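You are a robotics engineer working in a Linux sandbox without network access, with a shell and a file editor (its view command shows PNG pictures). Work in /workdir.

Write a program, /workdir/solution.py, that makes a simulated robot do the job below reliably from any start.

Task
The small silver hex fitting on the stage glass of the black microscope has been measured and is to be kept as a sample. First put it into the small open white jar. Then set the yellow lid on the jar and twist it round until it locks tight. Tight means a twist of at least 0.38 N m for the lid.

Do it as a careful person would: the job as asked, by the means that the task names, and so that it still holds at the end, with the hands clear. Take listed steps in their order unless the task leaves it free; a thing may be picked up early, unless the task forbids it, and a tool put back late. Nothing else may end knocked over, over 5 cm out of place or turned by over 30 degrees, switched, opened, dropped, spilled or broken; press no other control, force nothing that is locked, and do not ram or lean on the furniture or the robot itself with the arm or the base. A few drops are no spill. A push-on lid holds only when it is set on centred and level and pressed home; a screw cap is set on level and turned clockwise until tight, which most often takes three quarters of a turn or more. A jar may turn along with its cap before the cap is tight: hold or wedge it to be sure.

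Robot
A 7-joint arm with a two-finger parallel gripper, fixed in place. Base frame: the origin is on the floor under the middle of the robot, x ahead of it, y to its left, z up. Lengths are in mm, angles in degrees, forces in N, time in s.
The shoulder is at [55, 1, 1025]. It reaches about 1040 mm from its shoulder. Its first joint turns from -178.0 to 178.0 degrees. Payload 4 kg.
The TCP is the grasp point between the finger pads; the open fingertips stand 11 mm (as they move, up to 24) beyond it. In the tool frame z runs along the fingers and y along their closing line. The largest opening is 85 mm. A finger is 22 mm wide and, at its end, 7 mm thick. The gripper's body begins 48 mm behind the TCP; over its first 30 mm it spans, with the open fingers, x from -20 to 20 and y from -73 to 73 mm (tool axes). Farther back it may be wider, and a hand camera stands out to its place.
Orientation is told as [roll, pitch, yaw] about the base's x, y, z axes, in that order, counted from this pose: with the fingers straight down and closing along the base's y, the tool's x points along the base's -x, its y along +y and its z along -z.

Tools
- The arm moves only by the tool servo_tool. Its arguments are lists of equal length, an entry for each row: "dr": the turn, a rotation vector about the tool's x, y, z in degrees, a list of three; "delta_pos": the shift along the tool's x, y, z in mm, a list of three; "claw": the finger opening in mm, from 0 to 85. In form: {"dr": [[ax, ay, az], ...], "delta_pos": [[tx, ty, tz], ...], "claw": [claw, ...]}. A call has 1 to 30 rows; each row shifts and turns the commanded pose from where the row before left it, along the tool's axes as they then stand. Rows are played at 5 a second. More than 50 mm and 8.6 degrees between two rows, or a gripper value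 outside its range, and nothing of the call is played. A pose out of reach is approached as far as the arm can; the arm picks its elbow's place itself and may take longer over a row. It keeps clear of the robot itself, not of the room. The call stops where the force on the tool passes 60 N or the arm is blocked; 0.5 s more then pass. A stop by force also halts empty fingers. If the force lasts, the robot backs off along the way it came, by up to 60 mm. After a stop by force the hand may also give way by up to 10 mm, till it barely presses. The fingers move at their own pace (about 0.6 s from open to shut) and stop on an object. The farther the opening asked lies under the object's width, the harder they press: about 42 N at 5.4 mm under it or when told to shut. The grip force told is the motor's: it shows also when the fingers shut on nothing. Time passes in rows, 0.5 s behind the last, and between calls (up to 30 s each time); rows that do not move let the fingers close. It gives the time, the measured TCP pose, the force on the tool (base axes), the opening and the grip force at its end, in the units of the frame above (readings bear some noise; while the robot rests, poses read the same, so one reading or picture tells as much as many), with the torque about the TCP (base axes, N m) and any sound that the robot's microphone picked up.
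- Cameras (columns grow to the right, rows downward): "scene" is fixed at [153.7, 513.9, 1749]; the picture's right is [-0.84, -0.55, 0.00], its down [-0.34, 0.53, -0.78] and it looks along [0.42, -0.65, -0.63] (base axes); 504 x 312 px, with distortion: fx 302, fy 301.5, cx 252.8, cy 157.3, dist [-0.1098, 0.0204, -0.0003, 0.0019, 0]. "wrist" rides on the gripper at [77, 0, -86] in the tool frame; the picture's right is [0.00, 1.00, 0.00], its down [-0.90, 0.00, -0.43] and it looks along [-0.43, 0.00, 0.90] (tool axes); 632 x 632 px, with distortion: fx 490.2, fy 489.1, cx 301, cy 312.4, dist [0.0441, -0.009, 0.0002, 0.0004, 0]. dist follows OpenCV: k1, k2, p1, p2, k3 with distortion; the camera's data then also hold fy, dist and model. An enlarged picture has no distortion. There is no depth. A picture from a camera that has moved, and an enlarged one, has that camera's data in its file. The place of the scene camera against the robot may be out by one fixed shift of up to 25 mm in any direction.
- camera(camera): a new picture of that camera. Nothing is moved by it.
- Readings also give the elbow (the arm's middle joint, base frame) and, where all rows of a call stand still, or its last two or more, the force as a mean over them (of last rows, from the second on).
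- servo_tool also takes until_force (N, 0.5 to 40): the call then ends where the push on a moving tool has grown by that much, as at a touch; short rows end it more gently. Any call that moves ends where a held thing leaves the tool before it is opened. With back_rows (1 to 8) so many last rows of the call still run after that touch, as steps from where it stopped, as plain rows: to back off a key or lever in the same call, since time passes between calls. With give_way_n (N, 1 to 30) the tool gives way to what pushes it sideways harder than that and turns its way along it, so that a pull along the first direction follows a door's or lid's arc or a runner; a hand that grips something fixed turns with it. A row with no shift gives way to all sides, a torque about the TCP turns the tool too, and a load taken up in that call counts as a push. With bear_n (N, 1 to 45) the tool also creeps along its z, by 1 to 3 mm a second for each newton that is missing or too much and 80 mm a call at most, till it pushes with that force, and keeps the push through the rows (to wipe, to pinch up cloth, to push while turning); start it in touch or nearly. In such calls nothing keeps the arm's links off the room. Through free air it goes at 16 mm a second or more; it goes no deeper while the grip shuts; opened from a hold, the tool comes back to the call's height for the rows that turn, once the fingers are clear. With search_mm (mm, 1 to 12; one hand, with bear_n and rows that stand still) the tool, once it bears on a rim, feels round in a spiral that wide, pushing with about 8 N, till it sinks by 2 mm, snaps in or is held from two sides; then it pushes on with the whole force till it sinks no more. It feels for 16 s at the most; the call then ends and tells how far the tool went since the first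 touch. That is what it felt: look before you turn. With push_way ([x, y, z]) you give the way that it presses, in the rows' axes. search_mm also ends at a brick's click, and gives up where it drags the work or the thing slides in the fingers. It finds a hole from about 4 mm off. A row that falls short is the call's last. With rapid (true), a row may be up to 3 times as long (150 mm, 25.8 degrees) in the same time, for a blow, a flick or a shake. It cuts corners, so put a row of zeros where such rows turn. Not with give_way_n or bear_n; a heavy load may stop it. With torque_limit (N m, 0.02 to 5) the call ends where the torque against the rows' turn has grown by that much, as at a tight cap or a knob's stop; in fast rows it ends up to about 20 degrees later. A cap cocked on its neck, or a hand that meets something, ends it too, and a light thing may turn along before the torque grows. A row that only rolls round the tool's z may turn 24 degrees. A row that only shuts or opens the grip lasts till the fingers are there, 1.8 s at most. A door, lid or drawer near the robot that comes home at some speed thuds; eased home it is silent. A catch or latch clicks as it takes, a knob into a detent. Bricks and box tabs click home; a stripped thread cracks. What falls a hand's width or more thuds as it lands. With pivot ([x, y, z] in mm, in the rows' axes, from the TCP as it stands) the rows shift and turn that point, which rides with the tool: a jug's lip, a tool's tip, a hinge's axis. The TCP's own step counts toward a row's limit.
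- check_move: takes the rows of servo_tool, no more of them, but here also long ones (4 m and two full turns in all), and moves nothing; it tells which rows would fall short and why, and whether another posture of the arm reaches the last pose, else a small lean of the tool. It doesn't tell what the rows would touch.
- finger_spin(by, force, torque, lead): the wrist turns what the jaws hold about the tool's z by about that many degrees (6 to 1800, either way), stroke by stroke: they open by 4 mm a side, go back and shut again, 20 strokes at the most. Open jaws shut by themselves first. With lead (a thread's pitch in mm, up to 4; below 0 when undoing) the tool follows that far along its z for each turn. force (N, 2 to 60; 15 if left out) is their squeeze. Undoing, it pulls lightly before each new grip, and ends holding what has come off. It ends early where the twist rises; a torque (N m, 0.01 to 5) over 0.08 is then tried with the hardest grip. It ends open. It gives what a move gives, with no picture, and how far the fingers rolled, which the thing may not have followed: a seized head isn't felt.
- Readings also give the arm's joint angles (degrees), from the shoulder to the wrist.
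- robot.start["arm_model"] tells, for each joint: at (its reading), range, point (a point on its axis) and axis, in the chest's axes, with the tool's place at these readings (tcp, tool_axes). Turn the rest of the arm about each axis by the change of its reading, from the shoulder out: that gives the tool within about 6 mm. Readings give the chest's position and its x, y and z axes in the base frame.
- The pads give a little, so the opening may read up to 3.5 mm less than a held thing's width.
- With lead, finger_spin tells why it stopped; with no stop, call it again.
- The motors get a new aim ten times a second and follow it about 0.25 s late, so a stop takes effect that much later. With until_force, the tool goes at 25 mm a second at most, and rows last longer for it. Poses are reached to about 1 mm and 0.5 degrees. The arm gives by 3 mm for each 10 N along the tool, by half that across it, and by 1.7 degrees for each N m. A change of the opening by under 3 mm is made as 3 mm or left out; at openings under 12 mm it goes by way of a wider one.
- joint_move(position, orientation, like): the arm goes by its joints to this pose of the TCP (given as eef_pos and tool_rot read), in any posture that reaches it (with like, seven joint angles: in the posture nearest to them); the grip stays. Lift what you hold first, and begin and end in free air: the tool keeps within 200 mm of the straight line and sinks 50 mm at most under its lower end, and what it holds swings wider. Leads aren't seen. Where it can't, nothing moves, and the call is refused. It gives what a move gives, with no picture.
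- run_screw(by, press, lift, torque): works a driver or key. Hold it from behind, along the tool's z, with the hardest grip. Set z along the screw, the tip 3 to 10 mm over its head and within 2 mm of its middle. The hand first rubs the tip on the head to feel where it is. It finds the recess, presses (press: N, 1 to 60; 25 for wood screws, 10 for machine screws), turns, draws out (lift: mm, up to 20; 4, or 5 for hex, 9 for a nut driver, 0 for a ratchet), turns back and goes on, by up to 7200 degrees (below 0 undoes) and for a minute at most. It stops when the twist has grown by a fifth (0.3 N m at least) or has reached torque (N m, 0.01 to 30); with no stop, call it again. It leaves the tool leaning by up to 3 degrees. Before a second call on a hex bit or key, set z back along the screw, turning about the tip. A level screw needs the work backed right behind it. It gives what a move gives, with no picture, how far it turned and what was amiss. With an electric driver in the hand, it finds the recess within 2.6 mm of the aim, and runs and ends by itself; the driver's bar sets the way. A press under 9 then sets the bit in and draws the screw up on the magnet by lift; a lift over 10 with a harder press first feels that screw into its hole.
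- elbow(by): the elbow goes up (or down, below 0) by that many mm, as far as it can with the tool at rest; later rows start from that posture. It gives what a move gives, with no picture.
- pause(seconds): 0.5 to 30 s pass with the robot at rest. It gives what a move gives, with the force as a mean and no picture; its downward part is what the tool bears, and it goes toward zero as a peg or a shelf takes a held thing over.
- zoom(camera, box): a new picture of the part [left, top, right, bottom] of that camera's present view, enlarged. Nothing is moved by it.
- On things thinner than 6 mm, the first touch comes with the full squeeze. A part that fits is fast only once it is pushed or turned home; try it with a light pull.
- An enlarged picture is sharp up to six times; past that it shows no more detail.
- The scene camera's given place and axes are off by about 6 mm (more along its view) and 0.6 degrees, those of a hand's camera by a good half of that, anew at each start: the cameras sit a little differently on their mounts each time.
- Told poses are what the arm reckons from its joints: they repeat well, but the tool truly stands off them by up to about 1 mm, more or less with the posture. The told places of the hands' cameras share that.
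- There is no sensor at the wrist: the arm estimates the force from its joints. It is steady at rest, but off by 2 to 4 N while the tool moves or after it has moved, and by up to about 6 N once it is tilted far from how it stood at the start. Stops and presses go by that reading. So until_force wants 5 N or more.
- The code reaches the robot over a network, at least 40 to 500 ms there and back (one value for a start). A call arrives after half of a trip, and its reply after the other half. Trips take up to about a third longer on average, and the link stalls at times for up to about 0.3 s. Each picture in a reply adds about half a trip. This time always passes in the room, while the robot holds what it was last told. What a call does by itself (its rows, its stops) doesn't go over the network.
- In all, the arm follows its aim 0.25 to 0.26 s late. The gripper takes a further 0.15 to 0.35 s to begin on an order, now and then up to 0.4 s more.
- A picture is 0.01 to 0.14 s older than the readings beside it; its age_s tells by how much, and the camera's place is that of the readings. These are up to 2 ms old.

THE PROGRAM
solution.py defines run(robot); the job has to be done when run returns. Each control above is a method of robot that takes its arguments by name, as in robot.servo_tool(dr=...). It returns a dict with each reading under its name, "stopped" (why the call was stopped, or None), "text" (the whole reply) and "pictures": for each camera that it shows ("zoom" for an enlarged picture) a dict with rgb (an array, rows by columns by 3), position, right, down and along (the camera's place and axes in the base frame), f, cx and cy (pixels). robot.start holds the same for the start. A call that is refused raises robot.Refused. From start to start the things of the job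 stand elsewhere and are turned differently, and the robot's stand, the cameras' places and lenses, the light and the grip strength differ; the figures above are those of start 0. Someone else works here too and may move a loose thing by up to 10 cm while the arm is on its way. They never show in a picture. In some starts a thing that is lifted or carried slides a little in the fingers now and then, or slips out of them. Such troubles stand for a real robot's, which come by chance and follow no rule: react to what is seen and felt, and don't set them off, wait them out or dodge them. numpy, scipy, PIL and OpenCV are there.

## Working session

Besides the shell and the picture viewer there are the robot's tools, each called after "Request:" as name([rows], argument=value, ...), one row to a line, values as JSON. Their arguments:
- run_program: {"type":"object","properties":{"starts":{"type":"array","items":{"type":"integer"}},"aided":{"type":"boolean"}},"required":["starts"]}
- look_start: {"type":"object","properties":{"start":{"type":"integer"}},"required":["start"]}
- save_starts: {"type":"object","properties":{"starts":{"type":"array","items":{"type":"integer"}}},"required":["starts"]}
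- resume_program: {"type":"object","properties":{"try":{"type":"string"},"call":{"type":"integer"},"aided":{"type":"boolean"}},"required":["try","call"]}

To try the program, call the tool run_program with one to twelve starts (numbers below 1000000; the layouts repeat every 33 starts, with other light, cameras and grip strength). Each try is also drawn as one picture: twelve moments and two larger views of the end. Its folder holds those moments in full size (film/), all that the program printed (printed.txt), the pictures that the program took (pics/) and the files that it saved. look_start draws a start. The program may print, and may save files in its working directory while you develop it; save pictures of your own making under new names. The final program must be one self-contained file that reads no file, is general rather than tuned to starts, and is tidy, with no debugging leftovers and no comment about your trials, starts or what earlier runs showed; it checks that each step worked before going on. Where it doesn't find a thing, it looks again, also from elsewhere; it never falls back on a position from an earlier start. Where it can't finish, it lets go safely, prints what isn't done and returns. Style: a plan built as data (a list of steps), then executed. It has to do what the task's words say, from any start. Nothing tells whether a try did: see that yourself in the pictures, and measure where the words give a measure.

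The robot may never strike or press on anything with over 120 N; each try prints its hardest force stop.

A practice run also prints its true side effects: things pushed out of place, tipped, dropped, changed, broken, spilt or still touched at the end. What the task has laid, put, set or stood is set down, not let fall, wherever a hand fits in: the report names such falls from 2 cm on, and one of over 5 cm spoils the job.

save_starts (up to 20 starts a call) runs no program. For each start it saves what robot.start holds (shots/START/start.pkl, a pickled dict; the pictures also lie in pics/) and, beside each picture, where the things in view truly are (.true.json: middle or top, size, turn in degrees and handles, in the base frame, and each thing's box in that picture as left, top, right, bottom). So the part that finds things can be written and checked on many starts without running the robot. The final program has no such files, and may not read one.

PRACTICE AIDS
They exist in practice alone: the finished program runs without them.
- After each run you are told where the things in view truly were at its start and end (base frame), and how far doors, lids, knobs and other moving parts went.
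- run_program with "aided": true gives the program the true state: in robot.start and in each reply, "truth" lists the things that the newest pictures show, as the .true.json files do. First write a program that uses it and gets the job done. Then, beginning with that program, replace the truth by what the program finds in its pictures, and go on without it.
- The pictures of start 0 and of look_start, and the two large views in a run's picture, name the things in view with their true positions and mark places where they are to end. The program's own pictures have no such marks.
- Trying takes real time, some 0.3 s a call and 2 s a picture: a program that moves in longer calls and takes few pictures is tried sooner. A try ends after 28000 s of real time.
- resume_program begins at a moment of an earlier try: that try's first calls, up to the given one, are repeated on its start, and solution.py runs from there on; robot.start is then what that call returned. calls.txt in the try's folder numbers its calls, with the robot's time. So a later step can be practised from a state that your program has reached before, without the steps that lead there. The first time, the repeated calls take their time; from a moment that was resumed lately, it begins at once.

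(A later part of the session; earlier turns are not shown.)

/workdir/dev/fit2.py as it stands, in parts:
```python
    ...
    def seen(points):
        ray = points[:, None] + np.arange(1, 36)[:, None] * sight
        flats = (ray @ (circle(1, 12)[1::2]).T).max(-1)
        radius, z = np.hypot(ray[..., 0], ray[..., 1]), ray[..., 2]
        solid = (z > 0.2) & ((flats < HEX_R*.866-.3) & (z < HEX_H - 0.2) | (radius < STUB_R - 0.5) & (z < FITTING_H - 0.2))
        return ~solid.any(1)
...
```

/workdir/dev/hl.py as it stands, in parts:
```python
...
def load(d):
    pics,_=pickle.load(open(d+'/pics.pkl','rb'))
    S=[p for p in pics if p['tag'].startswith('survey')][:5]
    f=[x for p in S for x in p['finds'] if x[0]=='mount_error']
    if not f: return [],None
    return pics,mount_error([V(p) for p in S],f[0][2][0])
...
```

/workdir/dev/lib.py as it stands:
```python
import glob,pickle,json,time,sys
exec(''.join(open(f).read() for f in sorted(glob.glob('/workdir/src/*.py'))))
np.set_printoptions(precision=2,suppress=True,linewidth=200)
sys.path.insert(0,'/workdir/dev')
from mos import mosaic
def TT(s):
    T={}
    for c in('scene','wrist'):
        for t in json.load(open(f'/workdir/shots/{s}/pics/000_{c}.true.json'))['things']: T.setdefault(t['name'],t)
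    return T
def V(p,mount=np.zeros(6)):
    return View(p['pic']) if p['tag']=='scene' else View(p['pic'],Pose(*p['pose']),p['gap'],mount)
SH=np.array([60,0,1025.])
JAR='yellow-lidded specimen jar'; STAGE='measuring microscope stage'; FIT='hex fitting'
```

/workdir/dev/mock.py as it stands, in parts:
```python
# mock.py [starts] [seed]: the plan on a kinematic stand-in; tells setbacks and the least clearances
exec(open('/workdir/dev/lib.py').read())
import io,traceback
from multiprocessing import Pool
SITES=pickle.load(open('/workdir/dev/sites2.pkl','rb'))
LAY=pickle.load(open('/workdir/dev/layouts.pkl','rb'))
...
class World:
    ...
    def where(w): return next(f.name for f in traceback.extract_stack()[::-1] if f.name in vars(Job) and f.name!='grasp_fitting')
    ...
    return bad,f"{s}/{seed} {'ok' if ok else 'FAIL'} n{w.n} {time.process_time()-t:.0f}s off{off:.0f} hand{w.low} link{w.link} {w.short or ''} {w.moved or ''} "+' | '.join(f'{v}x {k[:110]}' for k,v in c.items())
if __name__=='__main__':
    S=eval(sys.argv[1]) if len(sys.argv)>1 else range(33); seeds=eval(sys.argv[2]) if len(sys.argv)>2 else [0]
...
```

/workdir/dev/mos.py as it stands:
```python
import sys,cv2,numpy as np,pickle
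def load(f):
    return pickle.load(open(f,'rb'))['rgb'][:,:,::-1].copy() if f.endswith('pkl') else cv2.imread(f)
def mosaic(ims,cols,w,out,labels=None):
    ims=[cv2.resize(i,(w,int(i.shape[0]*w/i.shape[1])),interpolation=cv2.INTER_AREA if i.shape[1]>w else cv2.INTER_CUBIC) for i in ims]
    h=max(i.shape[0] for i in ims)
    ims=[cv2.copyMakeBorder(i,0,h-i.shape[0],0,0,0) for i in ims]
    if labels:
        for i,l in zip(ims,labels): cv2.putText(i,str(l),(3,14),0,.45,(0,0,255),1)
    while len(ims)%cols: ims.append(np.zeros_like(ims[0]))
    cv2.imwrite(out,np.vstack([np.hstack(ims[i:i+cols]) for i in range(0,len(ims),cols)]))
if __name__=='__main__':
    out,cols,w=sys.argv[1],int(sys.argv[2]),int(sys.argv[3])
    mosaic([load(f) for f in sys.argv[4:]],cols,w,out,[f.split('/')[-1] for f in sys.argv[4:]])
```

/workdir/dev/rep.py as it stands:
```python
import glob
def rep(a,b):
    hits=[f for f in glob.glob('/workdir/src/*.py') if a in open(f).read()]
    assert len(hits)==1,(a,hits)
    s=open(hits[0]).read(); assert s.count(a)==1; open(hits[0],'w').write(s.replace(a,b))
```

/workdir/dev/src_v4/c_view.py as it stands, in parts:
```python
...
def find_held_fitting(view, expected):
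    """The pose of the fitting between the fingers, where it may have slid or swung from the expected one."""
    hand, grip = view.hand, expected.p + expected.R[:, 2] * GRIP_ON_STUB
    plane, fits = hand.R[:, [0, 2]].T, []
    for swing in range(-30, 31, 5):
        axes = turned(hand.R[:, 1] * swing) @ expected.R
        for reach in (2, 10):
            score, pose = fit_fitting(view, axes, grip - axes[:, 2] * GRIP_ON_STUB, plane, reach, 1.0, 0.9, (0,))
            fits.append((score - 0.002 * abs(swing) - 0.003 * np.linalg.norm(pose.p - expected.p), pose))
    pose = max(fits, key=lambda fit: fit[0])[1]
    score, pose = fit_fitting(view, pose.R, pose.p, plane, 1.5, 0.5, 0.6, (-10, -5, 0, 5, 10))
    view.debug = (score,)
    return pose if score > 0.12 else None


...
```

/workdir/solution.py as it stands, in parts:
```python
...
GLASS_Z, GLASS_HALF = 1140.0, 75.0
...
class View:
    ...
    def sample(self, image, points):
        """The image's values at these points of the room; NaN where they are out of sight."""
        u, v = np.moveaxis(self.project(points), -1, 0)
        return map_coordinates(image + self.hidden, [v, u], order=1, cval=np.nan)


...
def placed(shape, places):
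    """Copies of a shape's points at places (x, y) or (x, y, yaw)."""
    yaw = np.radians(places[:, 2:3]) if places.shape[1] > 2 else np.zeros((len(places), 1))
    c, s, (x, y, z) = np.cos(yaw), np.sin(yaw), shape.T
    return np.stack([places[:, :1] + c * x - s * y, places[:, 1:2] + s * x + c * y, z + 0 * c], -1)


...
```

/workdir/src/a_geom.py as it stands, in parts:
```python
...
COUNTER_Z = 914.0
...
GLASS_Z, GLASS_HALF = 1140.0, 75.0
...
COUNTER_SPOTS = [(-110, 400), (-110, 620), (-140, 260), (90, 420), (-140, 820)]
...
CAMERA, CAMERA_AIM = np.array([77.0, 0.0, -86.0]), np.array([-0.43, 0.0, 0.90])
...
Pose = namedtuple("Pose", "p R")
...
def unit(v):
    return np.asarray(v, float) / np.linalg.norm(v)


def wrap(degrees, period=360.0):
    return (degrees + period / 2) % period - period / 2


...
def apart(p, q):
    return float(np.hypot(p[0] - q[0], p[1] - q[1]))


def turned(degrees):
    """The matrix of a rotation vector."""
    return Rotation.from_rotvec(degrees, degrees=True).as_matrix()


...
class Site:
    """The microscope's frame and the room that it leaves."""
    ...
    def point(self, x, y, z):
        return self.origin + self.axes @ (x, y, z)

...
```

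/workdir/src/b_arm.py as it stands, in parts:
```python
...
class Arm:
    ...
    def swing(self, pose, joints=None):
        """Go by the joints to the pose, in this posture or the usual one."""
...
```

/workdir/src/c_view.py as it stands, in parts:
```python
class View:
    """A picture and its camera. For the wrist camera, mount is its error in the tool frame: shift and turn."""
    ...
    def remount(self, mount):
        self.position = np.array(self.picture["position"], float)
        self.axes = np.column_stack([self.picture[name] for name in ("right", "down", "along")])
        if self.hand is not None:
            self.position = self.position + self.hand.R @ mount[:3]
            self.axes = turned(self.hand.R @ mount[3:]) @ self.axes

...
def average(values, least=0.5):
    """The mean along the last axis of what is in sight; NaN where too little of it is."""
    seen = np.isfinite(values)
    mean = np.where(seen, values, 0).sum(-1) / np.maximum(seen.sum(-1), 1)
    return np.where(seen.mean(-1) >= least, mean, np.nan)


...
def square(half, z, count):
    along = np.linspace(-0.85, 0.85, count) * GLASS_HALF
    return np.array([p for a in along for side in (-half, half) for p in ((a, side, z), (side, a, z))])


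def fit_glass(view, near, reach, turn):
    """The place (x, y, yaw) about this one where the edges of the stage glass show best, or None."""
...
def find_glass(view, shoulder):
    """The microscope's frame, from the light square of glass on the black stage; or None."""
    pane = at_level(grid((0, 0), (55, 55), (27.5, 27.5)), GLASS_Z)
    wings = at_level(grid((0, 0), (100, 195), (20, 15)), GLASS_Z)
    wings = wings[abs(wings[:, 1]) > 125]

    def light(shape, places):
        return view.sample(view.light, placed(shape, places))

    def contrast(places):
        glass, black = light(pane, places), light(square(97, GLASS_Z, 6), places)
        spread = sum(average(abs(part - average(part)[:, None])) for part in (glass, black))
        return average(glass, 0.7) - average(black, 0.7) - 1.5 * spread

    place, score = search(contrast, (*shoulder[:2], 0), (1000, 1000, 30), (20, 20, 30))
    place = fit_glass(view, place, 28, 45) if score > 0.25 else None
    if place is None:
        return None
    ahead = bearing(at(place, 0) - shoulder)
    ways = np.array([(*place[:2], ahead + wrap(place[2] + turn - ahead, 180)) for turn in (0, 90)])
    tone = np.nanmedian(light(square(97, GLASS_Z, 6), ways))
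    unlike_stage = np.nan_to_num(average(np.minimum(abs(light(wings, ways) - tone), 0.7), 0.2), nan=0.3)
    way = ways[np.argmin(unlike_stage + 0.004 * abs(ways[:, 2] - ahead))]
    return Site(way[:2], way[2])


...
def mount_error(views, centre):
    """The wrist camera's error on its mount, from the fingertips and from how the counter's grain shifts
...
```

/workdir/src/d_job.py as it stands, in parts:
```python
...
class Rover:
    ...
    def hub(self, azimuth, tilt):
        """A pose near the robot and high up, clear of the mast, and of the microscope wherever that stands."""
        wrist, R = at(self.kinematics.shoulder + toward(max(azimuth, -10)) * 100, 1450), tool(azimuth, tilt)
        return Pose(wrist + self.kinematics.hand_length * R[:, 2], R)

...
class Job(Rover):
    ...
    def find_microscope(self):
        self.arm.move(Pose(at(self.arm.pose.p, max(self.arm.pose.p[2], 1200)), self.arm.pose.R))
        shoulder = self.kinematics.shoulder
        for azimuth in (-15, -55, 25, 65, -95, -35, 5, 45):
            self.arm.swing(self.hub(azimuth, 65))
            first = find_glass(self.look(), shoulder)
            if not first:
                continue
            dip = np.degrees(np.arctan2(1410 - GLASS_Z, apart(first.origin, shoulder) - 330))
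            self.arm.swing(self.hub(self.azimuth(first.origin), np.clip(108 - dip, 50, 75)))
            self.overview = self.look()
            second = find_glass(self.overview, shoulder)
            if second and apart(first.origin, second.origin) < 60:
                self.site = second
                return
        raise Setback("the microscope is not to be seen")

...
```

Request:
run_program(starts=[144,177,210,188,179,194])

```text
start 144: the program ran to its end; ended at 453 s after 267 calls; force stops 0; side effects: none; picture: runs/095_start144/film.png
truly, at the start (base frame, mm): hex fitting middle [705.0, 17.0, 1155.0], turned 160.0 degrees; yellow-lidded specimen jar middle [504.0, 276.0, 943.0], turned -21.0 degrees; measuring microscope front feed screw middle [524.0, -13.0, 1062.0], turned to 0.0 degrees (shut -3600.0, open 3600.0); measuring microscope stage middle [690.0, 49.0, 1114.0], slid to 0.0 (shut -20.0, open 20.0); measuring microscope cross slide middle [689.0, 50.0, 1062.0], slid to 0.0 (shut -20.0, open 20.0); fourth counter unit shallow drawer middle [630.0, -60.0, 765.0], slid to 0.0 (shut 0.0, open 394.0)
truly, at the end (base frame, mm): yellow-lidded specimen jar middle [503.0, 276.0, 943.0], turned 60.0 degrees; lid middle [503.0, 276.0, 968.0], turned 114.0 degrees; measuring microscope lamp dial middle [541.0, 160.0, 978.0], turned to 180.0 degrees (shut 0.0, open 180.0); measuring microscope front feed screw middle [524.0, -13.0, 1062.0], turned to 0.0 degrees (shut -3600.0, open 3600.0); measuring microscope cross slide middle [689.0, 50.0, 1062.0], slid to 0.0 (shut -20.0, open 20.0); measuring microscope stage middle [690.0, 49.0, 1114.0], slid to 0.0 (shut -20.0, open 20.0); instrument case middle [850.0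, 435.0, 944.0], turned -90.0 degrees
truly, parts that move: measuring microscope front feed screw turns from -3600 (shut) to 3600 (open) degrees: 0 at the start, 0 to 0 on the way, 0 at the end; measuring microscope stage slides from -20 (shut) to 20 (open) mm: 0 at the start, 0 to 0 on the way, 0 at the end; measuring microscope cross slide slides from -20 (shut) to 20 (open) mm: 0 at the start, 0 to 0 on the way, 0 at the end; fourth counter unit shallow drawer slides from 0 (shut) to 394 (open) mm: 0 at the start, 0 to 0 on the way, 0 at the end; measuring microscope head slides from 0 (shut) to 40 (open) mm: 10 at the start, 10 to 10 on the way, 10 at the end; measuring microscope side feed screw turns from -3600 (shut) to 3600 (open) degrees: 0 at the start, 0 to 0 on the way, 0 at the end; measuring microscope power button slides from 0 (shut) to 3 (open) mm: -0 at the start, -0 to -0 on the way, -0 at the end; measuring microscope zero button slides from 0 (shut) to 3 (open) mm: -0 at the start, -0 to -0 on the way, -0 at the end
The lid bore a twist of 0.29 N m.
The lid bore a twist of 0.52 N m.
The lid bore a twist of 0.52 N m.
The lid bore a twist of 0.42 N m.
The lid bore a twist of 0.60 N m.
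The fitting is in the jar and the lid is tight.

start 177: the program ran to its end; ended at 511 s after 273 calls; force stops 0; side effects: none; picture: runs/095_start177/film.png
truly, at the start (base frame, mm): hex fitting middle [705.0, 17.0, 1155.0], turned 160.0 degrees; yellow-lidded specimen jar middle [504.0, 276.0, 943.0], turned -21.0 degrees; measuring microscope front feed screw middle [524.0, -13.0, 1062.0], turned to 0.0 degrees (shut -3600.0, open 3600.0); measuring microscope stage middle [690.0, 49.0, 1114.0], slid to 0.0 (shut -20.0, open 20.0); measuring microscope cross slide middle [689.0, 50.0, 1062.0], slid to 0.0 (shut -20.0, open 20.0); measuring microscope lamp dial middle [541.0, 160.0, 978.0], turned to 180.0 degrees (shut 0.0, open 180.0); measuring microscope head middle [735.0, 50.0, 1423.0], slid to 10.0 (shut 0.0, open 40.0); fourth counter unit shallow drawer middle [630.0, -60.0, 765.0], slid to 0.0 (shut 0.0, open 394.0); measuring microscope zero button middle [585.0, -450.0, 1043.0], slid to -0.0 (shut 0.0, open 3.0)
truly, at the end (base frame, mm): yellow-lidded specimen jar middle [502.0, 276.0, 943.0], turned 103.0 degrees; lid middle [502.0, 276.0, 968.0], turned 166.0 degrees; measuring microscope lamp dial middle [541.0, 160.0, 978.0], turned to 180.0 degrees (shut 0.0, open 180.0); measuring microscope front feed screw middle [524.0, -13.0, 1062.0], turned to 0.0 degrees (shut -3600.0, open 3600.0); third counter unit shallow drawer middle [630.0, 405.0, 766.0], slid to 0.0 (shut 0.0, open 394.0); measuring microscope cross slide middle [689.0, 50.0, 1062.0], slid to 0.0 (shut -20.0, open 20.0); measuring microscope stage middle [690.0, 49.0, 1114.0], slid to 0.0 (shut -20.0, open 20.0); instrument case middle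 [850.0, 435.0, 944.0], turned -90.0 degrees
truly, parts that move: measuring microscope front feed screw turns from -3600 (shut) to 3600 (open) degrees: 0 at the start, 0 to 0 on the way, 0 at the end; measuring microscope stage slides from -20 (shut) to 20 (open) mm: 0 at the start, 0 to 0 on the way, 0 at the end; measuring microscope cross slide slides from -20 (shut) to 20 (open) mm: 0 at the start, 0 to 0 on the way, 0 at the end; measuring microscope lamp dial turns from 0 (shut) to 180 (open) degrees: 180 at the start, 180 to 180 on the way, 180 at the end; measuring microscope head slides from 0 (shut) to 40 (open) mm: 10 at the start, 10 to 10 on the way, 10 at the end; fourth counter unit shallow drawer slides from 0 (shut) to 394 (open) mm: 0 at the start, 0 to 0 on the way, 0 at the end; measuring microscope zero button slides from 0 (shut) to 3 (open) mm: -0 at the start, -0 to -0 on the way, -0 at the end; measuring microscope side feed screw turns from -3600 (shut) to 3600 (open) degrees: 0 at the start, 0 to 0 on the way, 0 at the end
put the fitting into the jar: the jar is not where it was
The lid bore a twist of 0.28 N m.
The lid bore a twist of 0.62 N m.
The lid bore a twist of 0.47 N m.
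The lid bore a twist of 0.62 N m.
The fitting is in the jar and the lid is tight.

start 210: the program ran to its end; ended at 436 s after 247 calls; force stops 1, the hardest at 60 N; side effects: none; picture: runs/095_start210/film.png
truly, at the start (base frame, mm): hex fitting middle [705.0, 17.0, 1155.0], turned 160.0 degrees; yellow-lidded specimen jar middle [504.0, 276.0, 943.0], turned -21.0 degrees; measuring microscope front feed screw middle [524.0, -13.0, 1062.0], turned to 0.0 degrees (shut -3600.0, open 3600.0); measuring microscope lamp dial middle [541.0, 160.0, 978.0], turned to 180.0 degrees (shut 0.0, open 180.0); measuring microscope stage middle [690.0, 49.0, 1114.0], slid to 0.0 (shut -20.0, open 20.0); measuring microscope cross slide middle [689.0, 50.0, 1062.0], slid to 0.0 (shut -20.0, open 20.0); fourth counter unit shallow drawer middle [630.0, -60.0, 765.0], slid to 0.0 (shut 0.0, open 394.0)
truly, at the end (base frame, mm): yellow-lidded specimen jar middle [509.0, 276.0, 943.0], turned 127.0 degrees; lid middle [509.0, 276.0, 968.0], turned -167.0 degrees; measuring microscope lamp dial middle [541.0, 160.0, 978.0], turned to 180.0 degrees (shut 0.0, open 180.0); measuring microscope front feed screw middle [524.0, -13.0, 1062.0], turned to 0.0 degrees (shut -3600.0, open 3600.0); measuring microscope stage middle [690.0, 49.0, 1114.0], slid to 0.0 (shut -20.0, open 20.0); measuring microscope cross slide middle [689.0, 50.0, 1062.0], slid to 0.0 (shut -20.0, open 20.0)
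truly, parts that move: measuring microscope front feed screw turns from -3600 (shut) to 3600 (open) degrees: 0 at the start, 0 to 0 on the way, 0 at the end; measuring microscope lamp dial turns from 0 (shut) to 180 (open) degrees: 180 at the start, 180 to 180 on the way, 180 at the end; measuring microscope stage slides from -20 (shut) to 20 (open) mm: 0 at the start, 0 to 0 on the way, 0 at the end; measuring microscope cross slide slides from -20 (shut) to 20 (open) mm: 0 at the start, 0 to 0 on the way, 0 at the end; fourth counter unit shallow drawer slides from 0 (shut) to 394 (open) mm: 0 at the start, 0 to 0 on the way, 0 at the end; measuring microscope head slides from 0 (shut) to 40 (open) mm: 10 at the start, 10 to 10 on the way, 10 at the end; measuring microscope side feed screw turns from -3600 (shut) to 3600 (open) degrees: 0 at the start, 0 to 0 on the way, 0 at the end; measuring microscope power button slides from 0 (shut) to 3 (open) mm: -0 at the start, -0 to -0 on the way, -0 at the end
The lid bore a twist of 0.48 N m.
The lid bore a twist of 0.52 N m.
twist the lid tight: the push on the lid's edge grew too hard
The lid bore a twist of 0.43 N m.
The fitting is in the jar and the lid is tight.

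start 188: the program ran to its end; ended at 561 s after 315 calls; force stops 0; side effects: none; picture: runs/095_start188/film.png
truly, at the start (base frame, mm): hex fitting middle [736.0, -191.0, 1155.0], turned -17.0 degrees; yellow-lidded specimen jar middle [505.0, -47.0, 943.0], turned -93.0 degrees; measuring microscope lamp dial middle [591.0, -140.0, 978.0], turned to 180.0 degrees (shut 0.0, open 180.0); lid middle [550.0, 139.0, 921.0], turned -90.0 degrees; measuring microscope front feed screw middle [574.0, -313.0, 1062.0], turned to 0.0 degrees (shut -3600.0, open 3600.0); measuring microscope stage middle [740.0, -251.0, 1114.0], slid to 0.0 (shut -20.0, open 20.0); measuring microscope cross slide middle [739.0, -250.0, 1062.0], slid to 0.0 (shut -20.0, open 20.0)
truly, at the end (base frame, mm): yellow-lidded specimen jar middle [527.0, -28.0, 943.0], turned 63.0 degrees; lid middle [527.0, -28.0, 968.0], turned 146.0 degrees; measuring microscope lamp dial middle [591.0, -140.0, 978.0], turned to 180.0 degrees (shut 0.0, open 180.0); measuring microscope front feed screw middle [574.0, -313.0, 1062.0], turned to 0.0 degrees (shut -3600.0, open 3600.0); measuring microscope stage middle [740.0, -251.0, 1114.0], slid to 0.0 (shut -20.0, open 20.0); measuring microscope cross slide middle [739.0, -250.0, 1062.0], slid to 0.0 (shut -20.0, open 20.0)
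truly, parts that move: measuring microscope lamp dial turns from 0 (shut) to 180 (open) degrees: 180 at the start, 180 to 180 on the way, 180 at the end; measuring microscope front feed screw turns from -3600 (shut) to 3600 (open) degrees: 0 at the start, 0 to 0 on the way, 0 at the end; measuring microscope stage slides from -20 (shut) to 20 (open) mm: 0 at the start, 0 to 0 on the way, 0 at the end; measuring microscope cross slide slides from -20 (shut) to 20 (open) mm: 0 at the start, 0 to 0 on the way, 0 at the end; measuring microscope head slides from 0 (shut) to 40 (open) mm: 10 at the start, 10 to 10 on the way, 10 at the end; third counter unit shallow drawer slides from 0 (shut) to 394 (open) mm: 0 at the start, 0 to 0 on the way, 0 at the end; measuring microscope side feed screw turns from -3600 (shut) to 3600 (open) degrees: 0 at the start, 0 to 0 on the way, 0 at the end; third counter unit medium drawer slides from 0 (shut) to 394 (open) mm: 0 at the start, 0 to 0 on the way, 0 at the end
make room round the jar: the arm did not get there (stopped in row 8: the held thing left the tool; the commanded pose is now the measured one)
put the fitting into the jar: the arm did not get there (stopped in row 9: the held thing left the tool; the commanded pose is now the measured one)
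shift the fitting to where it can be taken: the arm did not get there (stopped in row 3: the held thing left the tool; the commanded pose is now the measured one)
put the fitting into the jar: the jar is not where it was
The lid bore a twist of 0.45 N m.
The lid bore a twist of 0.56 N m.
The lid bore a twist of 0.60 N m.
The fitting is in the jar and the lid is tight.

start 179: the program ran to its end; ended at 359 s after 207 calls; force stops 0; side effects: none; picture: runs/095_start179/film.png
truly, at the start (base frame, mm): hex fitting middle [589.0, -322.0, 1155.0], turned 87.0 degrees; yellow-lidded specimen jar middle [596.0, -83.0, 943.0], turned 110.0 degrees; measuring microscope lamp dial middle [441.0, -240.0, 978.0], turned to 180.0 degrees (shut 0.0, open 180.0); measuring microscope stage middle [590.0, -351.0, 1114.0], slid to 0.0 (shut -20.0, open 20.0); lid middle [400.0, 112.0, 921.0], turned -90.0 degrees; measuring microscope cross slide middle [589.0, -350.0, 1062.0], slid to 0.0 (shut -20.0, open 20.0); instrument case middle [750.0, 32.0, 944.0], turned -90.0 degrees; measuring microscope front feed screw middle [424.0, -413.0, 1062.0], turned to 0.0 degrees (shut -3600.0, open 3600.0); instrument case middle [700.0, 232.0, 927.0], turned -93.0 degrees; measuring microscope head middle [635.0, -350.0, 1423.0], slid to 10.0 (shut 0.0, open 40.0); micrometer case middle [500.0, 312.0, 926.0], turned -90.0 degrees
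truly, at the end (base frame, mm): yellow-lidded specimen jar middle [597.0, -83.0, 943.0], turned -173.0 degrees; lid middle [597.0, -83.0, 968.0], turned 133.0 degrees; instrument case middle [750.0, 32.0, 944.0], turned -90.0 degrees; measuring microscope cross slide middle [589.0, -350.0, 1062.0], slid to 0.0 (shut -20.0, open 20.0); measuring microscope stage middle [590.0, -351.0, 1114.0], slid to 0.0 (shut -20.0, open 20.0); measuring microscope front feed screw middle [424.0, -413.0, 1062.0], turned to 0.0 degrees (shut -3600.0, open 3600.0); micrometer case middle [500.0, 312.0, 926.0], turned -90.0 degrees
truly, parts that move: measuring microscope lamp dial turns from 0 (shut) to 180 (open) degrees: 180 at the start, 180 to 180 on the way, 180 at the end; measuring microscope stage slides from -20 (shut) to 20 (open) mm: 0 at the start, 0 to 0 on the way, 0 at the end; measuring microscope cross slide slides from -20 (shut) to 20 (open) mm: 0 at the start, 0 to 0 on the way, 0 at the end; measuring microscope front feed screw turns from -3600 (shut) to 3600 (open) degrees: 0 at the start, 0 to 0 on the way, 0 at the end; measuring microscope head slides from 0 (shut) to 40 (open) mm: 10 at the start, 10 to 10 on the way, 10 at the end; third counter unit shallow drawer slides from 0 (shut) to 394 (open) mm: 0 at the start, 0 to 0 on the way, 0 at the end; measuring microscope side feed screw turns from -3600 (shut) to 3600 (open) degrees: 0 at the start, 0 to 0 on the way, 0 at the end; fourth counter unit shallow drawer slides from 0 (shut) to 394 (open) mm: 0 at the start, 0 to 0 on the way, 0 at the end
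make room round the jar: the jar is not where it was
set the lid on the jar: the arm did not get there (stopped in row 5: the held thing left the tool; the commanded pose is now the measured one)
The lid bore a twist of 0.49 N m.
The lid bore a twist of 0.49 N m.
The lid bore a twist of 0.59 N m.
The fitting is in the jar and the lid is tight.

start 194: the program ran to its end; ended at 524 s after 302 calls; force stops 0; side effects: none; picture: runs/095_start194/film.png
truly, at the start (base frame, mm): hex fitting middle [768.0, 40.0, 1155.0], turned 116.0 degrees; yellow-lidded specimen jar middle [578.0, 225.0, 943.0], turned 66.0 degrees; measuring microscope lamp dial middle [552.0, 0.0, 978.0], turned to 180.0 degrees (shut 0.0, open 180.0); measuring microscope front feed screw middle [662.0, -134.0, 1062.0], turned to 0.0 degrees (shut -3600.0, open 3600.0); measuring microscope stage middle [736.0, 28.0, 1114.0], slid to 0.0 (shut -20.0, open 20.0); measuring microscope cross slide middle [735.0, 27.0, 1062.0], slid to 0.0 (shut -20.0, open 20.0); lid middle [332.0, 163.0, 921.0], turned -45.0 degrees; measuring microscope head middle [767.0, 60.0, 1423.0], slid to 10.0 (shut 0.0, open 40.0)
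truly, at the end (base frame, mm): hex fitting middle [768.0, 40.0, 1155.0], turned 116.0 degrees; yellow-lidded specimen jar middle [578.0, 225.0, 943.0], turned 66.0 degrees; outside micrometer middle [265.0, 371.0, 935.0], turned -45.0 degrees; lid middle [332.0, 163.0, 921.0], turned -45.0 degrees; micrometer case middle [262.0, 375.0, 926.0], turned -45.0 degrees
truly, parts that move: measuring microscope lamp dial turns from 0 (shut) to 180 (open) degrees: 180 at the start, 180 to 180 on the way, 180 at the end; measuring microscope front feed screw turns from -3600 (shut) to 3600 (open) degrees: 0 at the start, 0 to 0 on the way, 0 at the end; measuring microscope stage slides from -20 (shut) to 20 (open) mm: 0 at the start, 0 to 0 on the way, 0 at the end; measuring microscope cross slide slides from -20 (shut) to 20 (open) mm: 0 at the start, 0 to 0 on the way, 0 at the end; measuring microscope head slides from 0 (shut) to 40 (open) mm: 10 at the start, 10 to 10 on the way, 10 at the end; digital indicator data button slides from 0 (shut) to 3 (open) mm: -0 at the start, -0 to -0 on the way, -0 at the end; digital indicator power button slides from 0 (shut) to 3 (open) mm: -0 at the start, -0 to -0 on the way, -0 at the end; digital indicator head slides from 0 (shut) to 60 (open) mm: 60 at the start, 60 to 60 on the way, 60 at the end
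find the microscope: the microscope is not to be seen
find the microscope: the microscope is not to be seen
find the microscope: the microscope is not to be seen
find the microscope: the microscope is not to be seen
find the microscope: it found no way there; nothing moved
find the microscope: the microscope is not to be seen
find the microscope: the microscope is not to be seen
find the microscope: the microscope is not to be seen
find the microscope: the microscope is not to be seen
find the microscope: the microscope is not to be seen
find the microscope: the microscope is not to be seen
find the microscope: the microscope is not to be seen
Not done: find the microscope; survey the counter; find the jar; find the lid; make room round the jar; find the fitting; shift the fitting to where it can be taken; take the fitting; put the fitting into the jar; take the lid; set the lid on the jar; run the lid down its thread; wedge the jar; twist the lid tight; put the jar back.
```

```bash
cd /workdir && python - <<'E'
import glob,json
from PIL import Image,ImageDraw
fs=sorted(glob.glob('runs/095_start194/pics/*_wrist.png'))
print(len(fs))
W=Image.new('RGB',(4*320,2*320))
for k,f in enumerate(fs[1:9]):
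    m=json.load(open(f.replace('.png','.json'))); print(f[-13:],[round(x) for x in m['position']],[round(x,2) for x in m['along']])
    im=Image.open(f).convert('RGB').resize((320,320)); ImageDraw.Draw(im).text((4,4),f[-13:-10],fill=(255,0,0)); W.paste(im,(320*(k%4),320*(k//4)))
W.save('dev/m194.png')
E
grep -n "def find_glass" -A28 src/*.py | grep -n debug; grep -n "def fit_glass" -A16 src/*.py | grep debug
```

```text
93
005_wrist.png [386, -78, 1425] [0.61, -0.17, -0.77]
009_wrist.png [294, -210, 1426] [0.36, -0.52, -0.77]
013_wrist.png [364, 141, 1425] [0.58, 0.27, -0.77]
017_wrist.png [202, 303, 1425] [0.27, 0.58, -0.77]
021_wrist.png [139, -252, 1425] [-0.06, -0.63, -0.77]
025_wrist.png [352, -153, 1425] [0.52, -0.36, -0.77]
029_wrist.png [395, 29, 1426] [0.63, 0.05, -0.77]
032_wrist.png [298, 237, 1425] [0.45, 0.45, -0.77]
src/c_view.py-115-    view.debug = (sharpness,)
```

View /workdir/dev/m194.png

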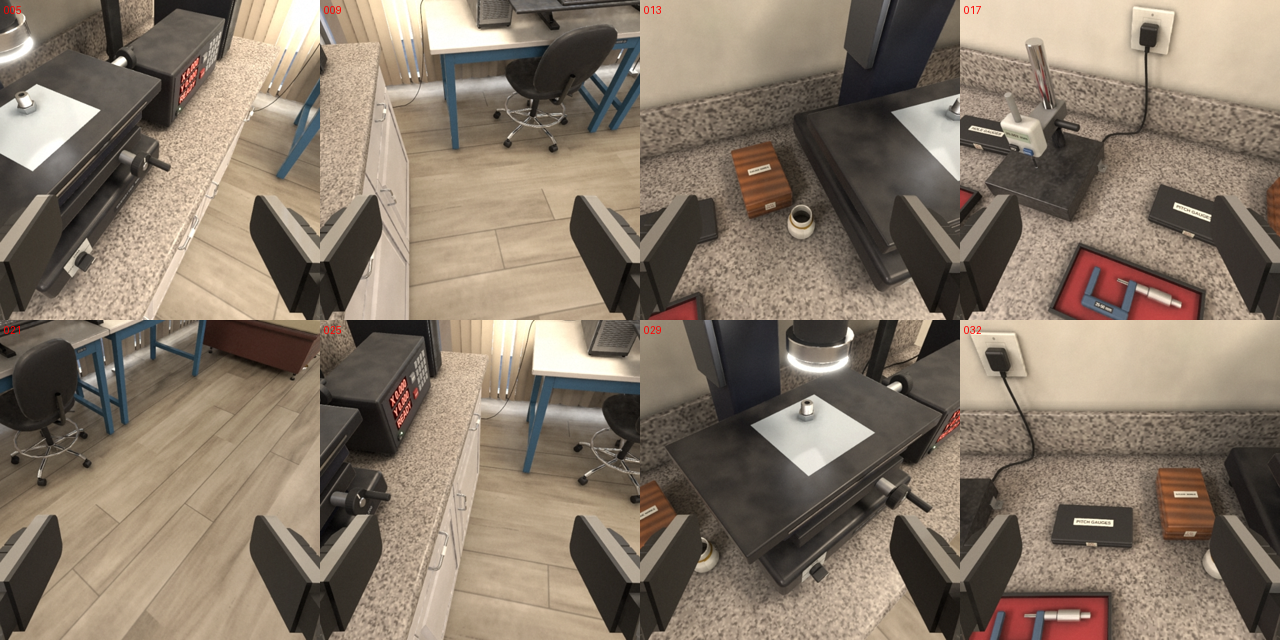

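```bash
cd /workdir && cat > dev/glass.py <<'E'
exec(open('/workdir/dev/lib.py').read())
from PIL import Image
def load(f):
    m=json.load(open(f.replace('.png','.json'))); m['rgb']=np.array(Image.open(f).convert('RGB'))
    m={k:(np.array(v) if isinstance(v,list) else v) for k,v in m.items()}
    y=unit(m['right']); a=unit(m['along']); d=np.cross(a,y); z=unit(0.9*a-0.43*d); R=np.column_stack([np.cross(y,z),y,z])
    return View(m,Pose(m['position']-R@CAMERA,R),85.)
if __name__=='__main__':
    old=search
    def search(*a):
        r=old(*a); print('   search',r[0],round(r[1],3)); return r
    for n in ('005','029'):
        v=load(f'runs/095_start194/pics/{n}_wrist.png'); s=find_glass(v,np.array([55,1,1025.])); print(n,s and (s.origin,s.yaw))
E
python dev/glass.py; python - <<'E'
import json; print(json.load(open('/workdir/runs/095_start194/pics/029_wrist.json')))
E
```

```text
   search [755.  21.  30.] 0.331
   search [727.  13.  45.] 0.272
   search [732.33  13.53  46.  ] 0.182
005 None
   search [735.  21.  30.] 0.488
   search [747.  25.  45.] 0.6
   search [747.53  29.27  44.67] 0.318
029 None
{'position': [394.9, 29.0, 1425.5], 'right': [0.0887, -0.996, 0.0036], 'down': [-0.7701, -0.0708, -0.634], 'along': [0.6317, 0.0534, -0.7733], 'f': 490.2, 'cx': 301.0, 'cy': 312.4, 'fy': 489.1, 'dist': [0.0441, -0.009, 0.0002, 0.0004, 0], 'model': 'radial', 'age_s': 0.083}
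```

```bash
cd /workdir && cat > dev/glass2.py <<'E'
exec(open('/workdir/dev/glass.py').read().split("if __name__")[0])
v=load('runs/095_start194/pics/029_wrist.png')
pl=np.array([[747.53,29.27,44.67]])
for name,f in (('x+',lambda a,h:(h,a)),('x-',lambda a,h:(-h,a)),('y+',lambda a,h:(a,h)),('y-',lambda a,h:(a,-h))):
    out=[]
    for a in (-60,-20,20,60):
        hs=np.arange(60,90,.25); L=v.sample(v.light,placed(np.array([(*f(a,h),GLASS_Z) for h in hs]),pl))[0]
        out.append((float(hs[np.argmin(np.gradient(L))]),round(float(L[0]-L[-1]),1)))
    print(name,out)
E
python dev/glass2.py; grep -n "refit_site\|fit_glass\|overview" solution.py
```

```text
x+ [(73.25, 1.0), (73.25, 1.2), (73.0, 1.3), (73.5, 1.4)]
x- [(83.25, 0.9), (83.5, 1.0), (83.5, 1.0), (83.25, 0.8)]
y+ [(77.0, 0.9), (77.25, 1.1), (77.75, 1.1), (77.75, 1.5)]
y- [(79.5, 1.0), (79.25, 1.0), (79.5, 0.9), (78.75, 0.9)]
534:def fit_glass(view, near, reach, turn):
563:    place = fit_glass(view, place, 28, 45) if score > 0.25 else None
980:        self.lid = self.fitting = self.home = self.overview = None
1001:            self.overview = self.look()
1002:            second = find_glass(self.overview, shoulder)
1008:    def refit_site(self, view):
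1010:        place = fit_glass(view, (*self.site.origin[:2], self.site.yaw), 16, 3)
1025:        self.overview.remount(mount)
1026:        self.refit_site(self.overview)
1296:            self.refit_site(view)
```

```bash
cd /workdir && grep -n "def fit_glass" -A16 src/c_view.py | head -20; python - <<'E'
exec(open('dev/rep.py').read())
s=open('src/c_view.py').read()
i=s.index('def fit_glass'); j=s.index('def find_glass')
open('dev/old_fit_glass.py','w').write(s[i:j])
new='''def fit_glass(view, near, reach, turn):
    """The place (x, y, yaw) about this one where the edges of the stage glass show best, or None. To a camera
    that sits askew, the glass seems a little larger or smaller than it is."""
    def edges(half, width):
        def score(places):
            inside, outside = (view.sample(view.light, placed(square(half + out, GLASS_Z, 12), places))
                               for out in (-width, width))
            return average(np.clip(inside - outside, -0.6, 0.6), 0.8)
        return score

    rough, _ = search(edges(GLASS_HALF, 8), near, (reach, reach, turn), (4, 4, 3))
    fits = []
    for half in GLASS_HALF + np.arange(-6, 7, 1.5):
        place, sharpness = search(edges(half, 2.5), rough, (8, 8, 4), (1.6, 1.6, 1), 1)
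        fits.append((sharpness, *search(edges(half, 0.8), place, (2.4, 2.4, 1.5), (0.8, 0.8, 0.5))))
    sharpness, place, _ = max(fits, key=lambda fit: fit[0] + fit[2])
    view.debug = (sharpness,)
    return place if sharpness > 0.33 else None


'''
open('src/c_view.py','w').write(s[:i]+new+s[j:])
E
cat > dev/glass3.py <<'E'
exec(open('/workdir/dev/glass.py').read().split("if __name__")[0])
from multiprocessing import Pool
SITES=pickle.load(open('/workdir/dev/sites2.pkl','rb'))
new=fit_glass; exec(open('/workdir/dev/old_fit_glass.py').read()); old=fit_glass
def one(a):
    f,s=a; v=load(f); S=Site(*SITES[s%33]); out=[]
    P=S.origin+square(75,GLASS_Z,6)@S.axes.T; vis=(np.isfinite(v.sample(v.light,P))&((P-v.position)@v.axes[:,2]>0)).mean()
    for g in (old,new):
        globals()['fit_glass']=g; v.debug=(-1,); t=time.process_time(); r=find_glass(v,np.array([55,1,1025.]))
        out+=[v.debug[0],apart(r.origin,S.origin) if r else np.nan,abs(wrap(r.yaw-S.yaw)) if r else np.nan,time.process_time()-t]
    return [s,int(f[-13:-10]),vis]+out
J=[];seen=set()
for d in sorted(glob.glob('/workdir/runs/*_start*'),reverse=True):
    s=int(d.split('start')[-1])
    if s in seen: continue
    fs=[f for f in sorted(glob.glob(d+'/pics/*_wrist.png'))[1:9] if int(f[-13:-10])<35 and json.load(open(f.replace('.png','.json')))['position'][2]>1365]
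    if fs: seen.add(s); J+=[(f,s) for f in fs]
print(len(J),len(seen))
with Pool() as p: R=np.array(p.map(one,J,4))
np.save('/workdir/dev/glass3.npy',R)
for n,o in (('old',3),('new',7)):
    full=R[:,2]>.95; ok=R[:,o+1]<40
    print(n,'full',full.sum(),'found',(full&ok).sum(),'false',(R[:,o+1]>=40).sum(),'yawbad',(R[:,o+2]>10).sum(),'lowest sharp',np.sort(R[full,o])[:8],'max sharp unseen',np.sort(R[R[:,2]<.5,o])[-4:],'err',np.nanpercentile(R[ok,o+1],[50,90,100]),'t',R[:,o+3].mean().round(2))
print(R[(R[:,2]>.95)&~(R[:,8]<40)|(R[:,8]>=40)|(R[:,9]>10)][:12])
E
timeout 560 python dev/glass3.py
```

```text
104:def fit_glass(view, near, reach, turn):
105-    """The place (x, y, yaw) about this one where the edges of the stage glass show best, or None."""
106-    def edges(width):
107-        def score(places):
108-            inside, outside = (view.sample(view.light, placed(square(GLASS_HALF + out, GLASS_Z, 12), places))
109-                               for out in (-width, width))
110-            return average(np.clip(inside - outside, -0.6, 0.6), 0.8)
111-        return score
112-
113-    place, _ = search(edges(8), near, (reach, reach, turn), (4, 4, 3))
114-    place, sharpness = search(edges(2.5), place, (8, 8, 4), (1.6, 1.6, 1), 1)
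115-    view.debug = (sharpness,)
116-    return search(edges(0.8), place, (2.4, 2.4, 1.5), (0.8, 0.8, 0.5))[0] if sharpness > 0.33 else None
117-
118-
119-def find_glass(view, shoulder):
120-    """The microscope's frame, from the light square of glass on the black stage; or None."""
282 92
old full 174 found 172 false 1 yawbad 0 lowest sharp [-1.    0.32  0.33  0.33  0.33  0.36  0.38  0.39] max sharp unseen [-1. -1. -1. -1.] err [ 4.54  8.74 22.83] t 0.44
new full 174 found 173 false 1 yawbad 0 lowest sharp [-1.    0.51  0.54  0.56  0.56  0.56  0.57  0.57] max sharp unseen [-1. -1. -1. -1.] err [ 4.89  9.62 23.2 ] t 0.62
[[62.    5.    0.75  0.39 46.06  0.5   0.49  0.39 47.08  0.17  0.75]
 [40.   27.    1.   -1.     nan   nan  0.33 -1.     nan   nan  0.29]]
```

```bash
cd /workdir && cat > dev/glass4.py <<'E'
src=open('/workdir/dev/glass3.py').read()
exec(src.split("def one")[0]); fit_glass=new
S0=search
def one(a):
    f,s=a; v=load(f); S=Site(*SITES[s%33]); log=[]
    P=S.origin+square(75,GLASS_Z,6)@S.axes.T; vis=(np.isfinite(v.sample(v.light,P))&((P-v.position)@v.axes[:,2]>0)).mean()
    def spy(*a):
        r=S0(*a); log.append(r); return r
    globals()['search']=spy; globals()['fit_glass']=lambda *a:None
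    find_glass(v,np.array([55,1,1025.]))
    return [s,int(f[-13:-10]),vis,log[0][1],apart(log[0][0],S.origin)],f
exec('J=[]'+src.split("J=[]")[1].split("print(len(J)")[0])
with Pool() as p: O=p.map(one,J,4)
R=np.array([o[0] for o in O]); full=R[:,2]>.95
i=np.argsort(np.where(full,R[:,3],9))[:7]; print(R[i]); print(O[i[0]][1], json.load(open(O[i[0]][1].replace('.png','.json'))))
print('unseen',np.sort(R[R[:,2]<.4,3])[-6:], 'coarse err',np.sort(R[full,4])[-6:])
E
timeout 560 python dev/glass4.py
```

```text
[[ 40.    27.     1.     0.25   9.43]
 [  7.    28.     1.     0.31  26.25]
 [106.    27.     1.     0.34  17.  ]
 [ 85.     9.     1.     0.36   9.13]
 [161.    28.     1.     0.38   7.07]
 [161.    32.     1.     0.39   7.07]
 [ 25.    21.     0.96   0.39  25.59]]
/workdir/runs/085_start40/pics/027_wrist.png {'position': [394.0, 29.6, 1424.9], 'right': [0.0838, -0.9965, 0.0033], 'down': [-0.7699, -0.0669, -0.6346], 'along': [0.6326, 0.0505, -0.7728], 'f': 490.2, 'cx': 301.0, 'cy': 312.4, 'fy': 489.1, 'dist': [0.0441, -0.009, 0.0002, 0.0004, 0], 'model': 'radial', 'age_s': 0.043}
unseen [-0.01 -0.01 -0.01 -0.01  0.03  0.04] coarse err [26.25 26.25 26.63 26.63 26.63 26.63]
```

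```bash
cd /workdir && python - <<'E'
exec(open('dev/rep.py').read())
rep('(*shoulder[:2], 0), (1000, 1000, 30), (20, 20, 30))','(*shoulder[:2], 0), (1000, 1000, 45), (20, 20, 15))')
rep('if score > 0.25 else None','if score > 0.12 else None')
rep('''        shoulder = self.kinematics.shoulder
        for azimuth in (-15, -55, 25, 65, -95, -35, 5, 45):
            self.arm.swing(self.hub(azimuth, 65))
''','''        shoulder, aside = self.kinematics.shoulder, (0, 7, -7)[self.searches["microscope"] % 3]
        self.searches["microscope"] += 1
        for azimuth in (-15, -55, 25, 65, -95, -35, 5, 45):
            self.arm.swing(self.hub(azimuth + aside, 65))
''')
E
timeout 280 python dev/glass4.py | grep -v position; timeout 290 python dev/glass3.py | tail -4
python - <<'E'
import glob,pickle,numpy as np
np.set_printoptions(precision=2,suppress=True,linewidth=200)
M={}
for f in sorted(glob.glob('/workdir/runs/0[6-8]*_start*/pics.pkl')):
    try: pics,T=pickle.load(open(f,'rb'))
    except Exception: continue
    if pics and pics[-1]['mount'] is not None and np.any(pics[-1]['mount']): M[f.split('start')[1].split('/')[0]]=pics[-1]['mount']
A=np.array(list(M.values())); print(len(A),'sd',A.std(0),'max',abs(A).max(0))
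E
```

```text
[[ 40.    27.     1.     0.26   9.43]
 [  7.    28.     1.     0.31  26.25]
 [106.    27.     1.     0.34  17.  ]
 [ 23.     5.     1.     0.48   9.43]
 [155.     5.     1.     0.53  17.  ]
 [ 25.    21.     0.96   0.53  23.77]
 [  3.     5.     1.     0.53  19.27]]
unseen [-0.01 -0.01 -0.01 -0.    0.03  0.04] coarse err [26.63 26.63 27.35 27.35 27.35 44.2 ]
282 92
old full 174 found 173 false 1 yawbad 0 lowest sharp [0.32 0.33 0.33 0.33 0.36 0.38 0.39 0.4 ] max sharp unseen [-1. -1. -1. -1.] err [ 4.55  8.74 22.83] t 0.75
new full 174 found 174 false 1 yawbad 0 lowest sharp [0.49 0.51 0.54 0.56 0.56 0.56 0.57 0.57] max sharp unseen [-1. -1. -1. -1.] err [ 4.89  9.67 39.45] t 0.88
[[62.    5.    0.75  0.39 46.06  0.5   0.67  0.39 47.08  0.17  0.83]]
51 sd [2.43 2.23 4.13 0.24 0.23 0.21] max [ 5.42  4.8  10.55  0.82  0.66  0.5 ]
```

```bash
cd /workdir && python - <<'E'
import numpy as np,glob
np.set_printoptions(precision=2,suppress=True,linewidth=200)
R=np.load('dev/glass3.npy'); i=np.argsort(-np.nan_to_num(R[:,8]))[:7]; print(R[i]); print(R[np.isin(R[:,0],(40,7,106))&(R[:,2]>.3)])
from PIL import Image
W=Image.new('RGB',(3*330,330))
for k,f in enumerate(['runs/085_start40/pics/027_wrist.png']+[sorted(glob.glob(f'runs/*_start{int(R[j,0])}/pics/{int(R[j,1]):03d}_wrist.png'))[-1] for j in i[1:3]]):
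    print(f); W.paste(Image.open(f).convert('RGB').resize((330,330)),(330*k,0))
W.save('dev/m194.png')
E
```

```text
[[ 62.     5.     0.75   0.39  46.06   0.5    0.67   0.39  47.08   0.17   0.83]
 [194.     5.     0.75   0.29    nan    nan   0.94   0.39  39.45   0.33   1.15]
 [124.    25.     1.     0.6   22.83   0.17   0.65   0.6   23.2    0.5    0.82]
 [ 68.     9.     1.     0.33  14.92   0.17   0.78   0.6   19.96   0.17   0.93]
 [124.    21.     0.96   0.58  19.8    0.5    0.65   0.58  19.8    0.5    0.81]
 [ 68.    13.     1.     0.38  14.61   0.5    0.68   0.6   17.55   0.17   0.84]
 [ 25.    21.     0.96   0.58  16.84   0.5    0.81   0.58  16.84   0.5    1.01]]
[[106.     5.     0.46  -1.      nan    nan   0.57  -1.      nan    nan   0.53]
 [106.    13.     0.46  -1.      nan    nan   0.63  -1.      nan    nan   0.54]
 [106.    27.     1.     0.51   3.02   0.33   0.73   0.51   3.02   0.33   0.88]
 [106.    31.     1.     0.6    2.41   0.     0.67   0.6    2.41   0.     0.83]
 [ 40.     5.     0.46  -1.      nan    nan   0.75  -1.      nan    nan   0.68]
 [ 40.    13.     0.46  -1.      nan    nan   0.74  -1.      nan    nan   0.76]
 [ 40.    27.     1.     0.49   4.72   0.17   0.69   0.49   4.72   0.17   0.9 ]
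 [ 40.    31.     1.     0.6    4.     0.     0.89   0.6    4.     0.     1.17]
 [  7.     5.     0.46  -1.      nan    nan   0.83  -1.      nan    nan   0.83]
 [  7.    13.     0.46  -1.      nan    nan   0.84  -1.      nan    nan   0.83]
 [  7.    28.     1.     0.54   6.53   0.33   1.     0.54   7.83   0.17   1.2 ]
 [  7.    32.     1.     0.6    8.93   0.17   0.68   0.6    7.89   0.5    0.82]]
runs/085_start40/pics/027_wrist.png
runs/095_start194/pics/005_wrist.png
runs/090_start124/pics/025_wrist.png
```

View /workdir/dev/m194.png

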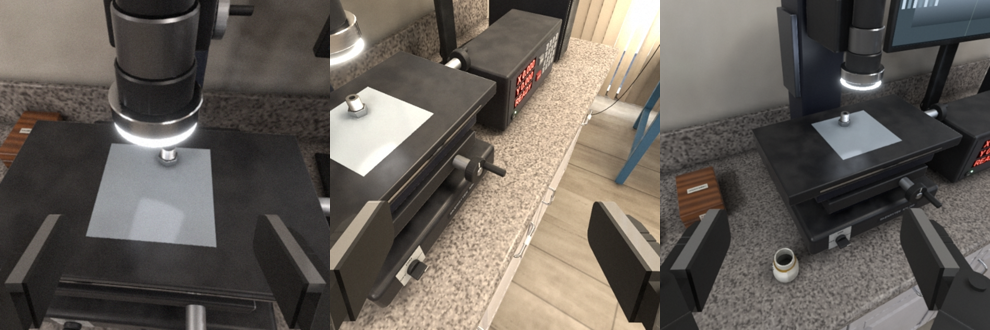

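```bash
cd /workdir && python - <<'E'
exec(open('dev/rep.py').read())
rep('return place if sharpness > 0.33 else None','return place if sharpness > 0.42 else None')
rep('self.site.yaw), 16, 3)','self.site.yaw), 24, 3)')
E
python dev/final.py
cat > dev/tail.py <<'E'
exec(open('/workdir/dev/lib.py').read())
from multiprocessing import Pool
SITES=pickle.load(open('/workdir/dev/sites2.pkl','rb'))
SD=np.array([2.5,2.5,4,.25,.25,.25])
def one(f):
    s=int(f.split('start')[1].split('/')[0]); pics,T=pickle.load(open(f,'rb')); S=Site(*SITES[s%33]); m0=pics[-1]['mount']
    rng=np.random.default_rng(s); want=rng.choice([-1,1],6)*SD*rng.uniform(1.5,3.5,6)
    def view(p):
        v=V(p,m0); R=v.hand.R; axes=turned(R@want[3:]).T@v.axes
        pic=dict(p['pic'],position=v.position-R@want[:3],right=axes[:,0],down=axes[:,1],along=axes[:,2])
        return View(pic,v.hand,v.gap)
    hub=[p for p in pics if 'find_microscope' in p['tag']][-2:]
    g=[find_glass(view(p),np.array([55,1,1025.])) for p in hub]
    e=[apart(x.origin,S.origin) if x else np.nan for x in g]
    vs=[view(p) for p in pics if 'survey_counter' in p['tag']][:5]
    m=mount_error(vs,(g[1] or S).point(*COUNTER_SPOTS[0],COUNTER_Z))
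    if m is None or not g[1]: return [s,*e,np.nan]+[np.nan]*6
    o=view(hub[1]); o.remount(m); pl=fit_glass(o,(*g[1].origin[:2],g[1].yaw),24,3)
    return [s,*e,np.nan if pl is None else apart(pl,S.origin),*(m-want)]
F={}
for f in sorted(glob.glob('/workdir/runs/08*_start*/pics.pkl')):
    pics,T=pickle.load(open(f,'rb'))
    if pics and any('find_microscope' in p['tag'] for p in pics) and np.any(pics[-1]['mount']): F[f.split('start')[1]]=f
with Pool() as p: R=np.array(p.map(one,list(F.values()),1))
print(len(R),'nan',np.isnan(R).sum(0),'\nmax',np.nanmax(abs(R),0),'\nmed',np.nanmedian(abs(R),0)); print(R[np.isnan(R).any(1)|(R[:,3]>6)|(abs(R[:,4:7]).max(1)>3)][:10])
E
timeout 570 python dev/tail.py
```

```text
1594 lines
15 nan [0 1 0 0 0 0 0 0 0 0] 
max [94.   43.11 33.01  6.44  0.38  0.26  0.25  0.09  0.08  0.2 ] 
med [64.   14.27 11.15  1.76  0.2   0.13  0.1   0.03  0.03  0.05]
[[55.    9.8  10.07  6.44  0.38  0.13  0.08  0.05 -0.06 -0.06]
 [62.     nan 10.07  1.17 -0.22  0.13 -0.2   0.09  0.05 -0.13]]
```

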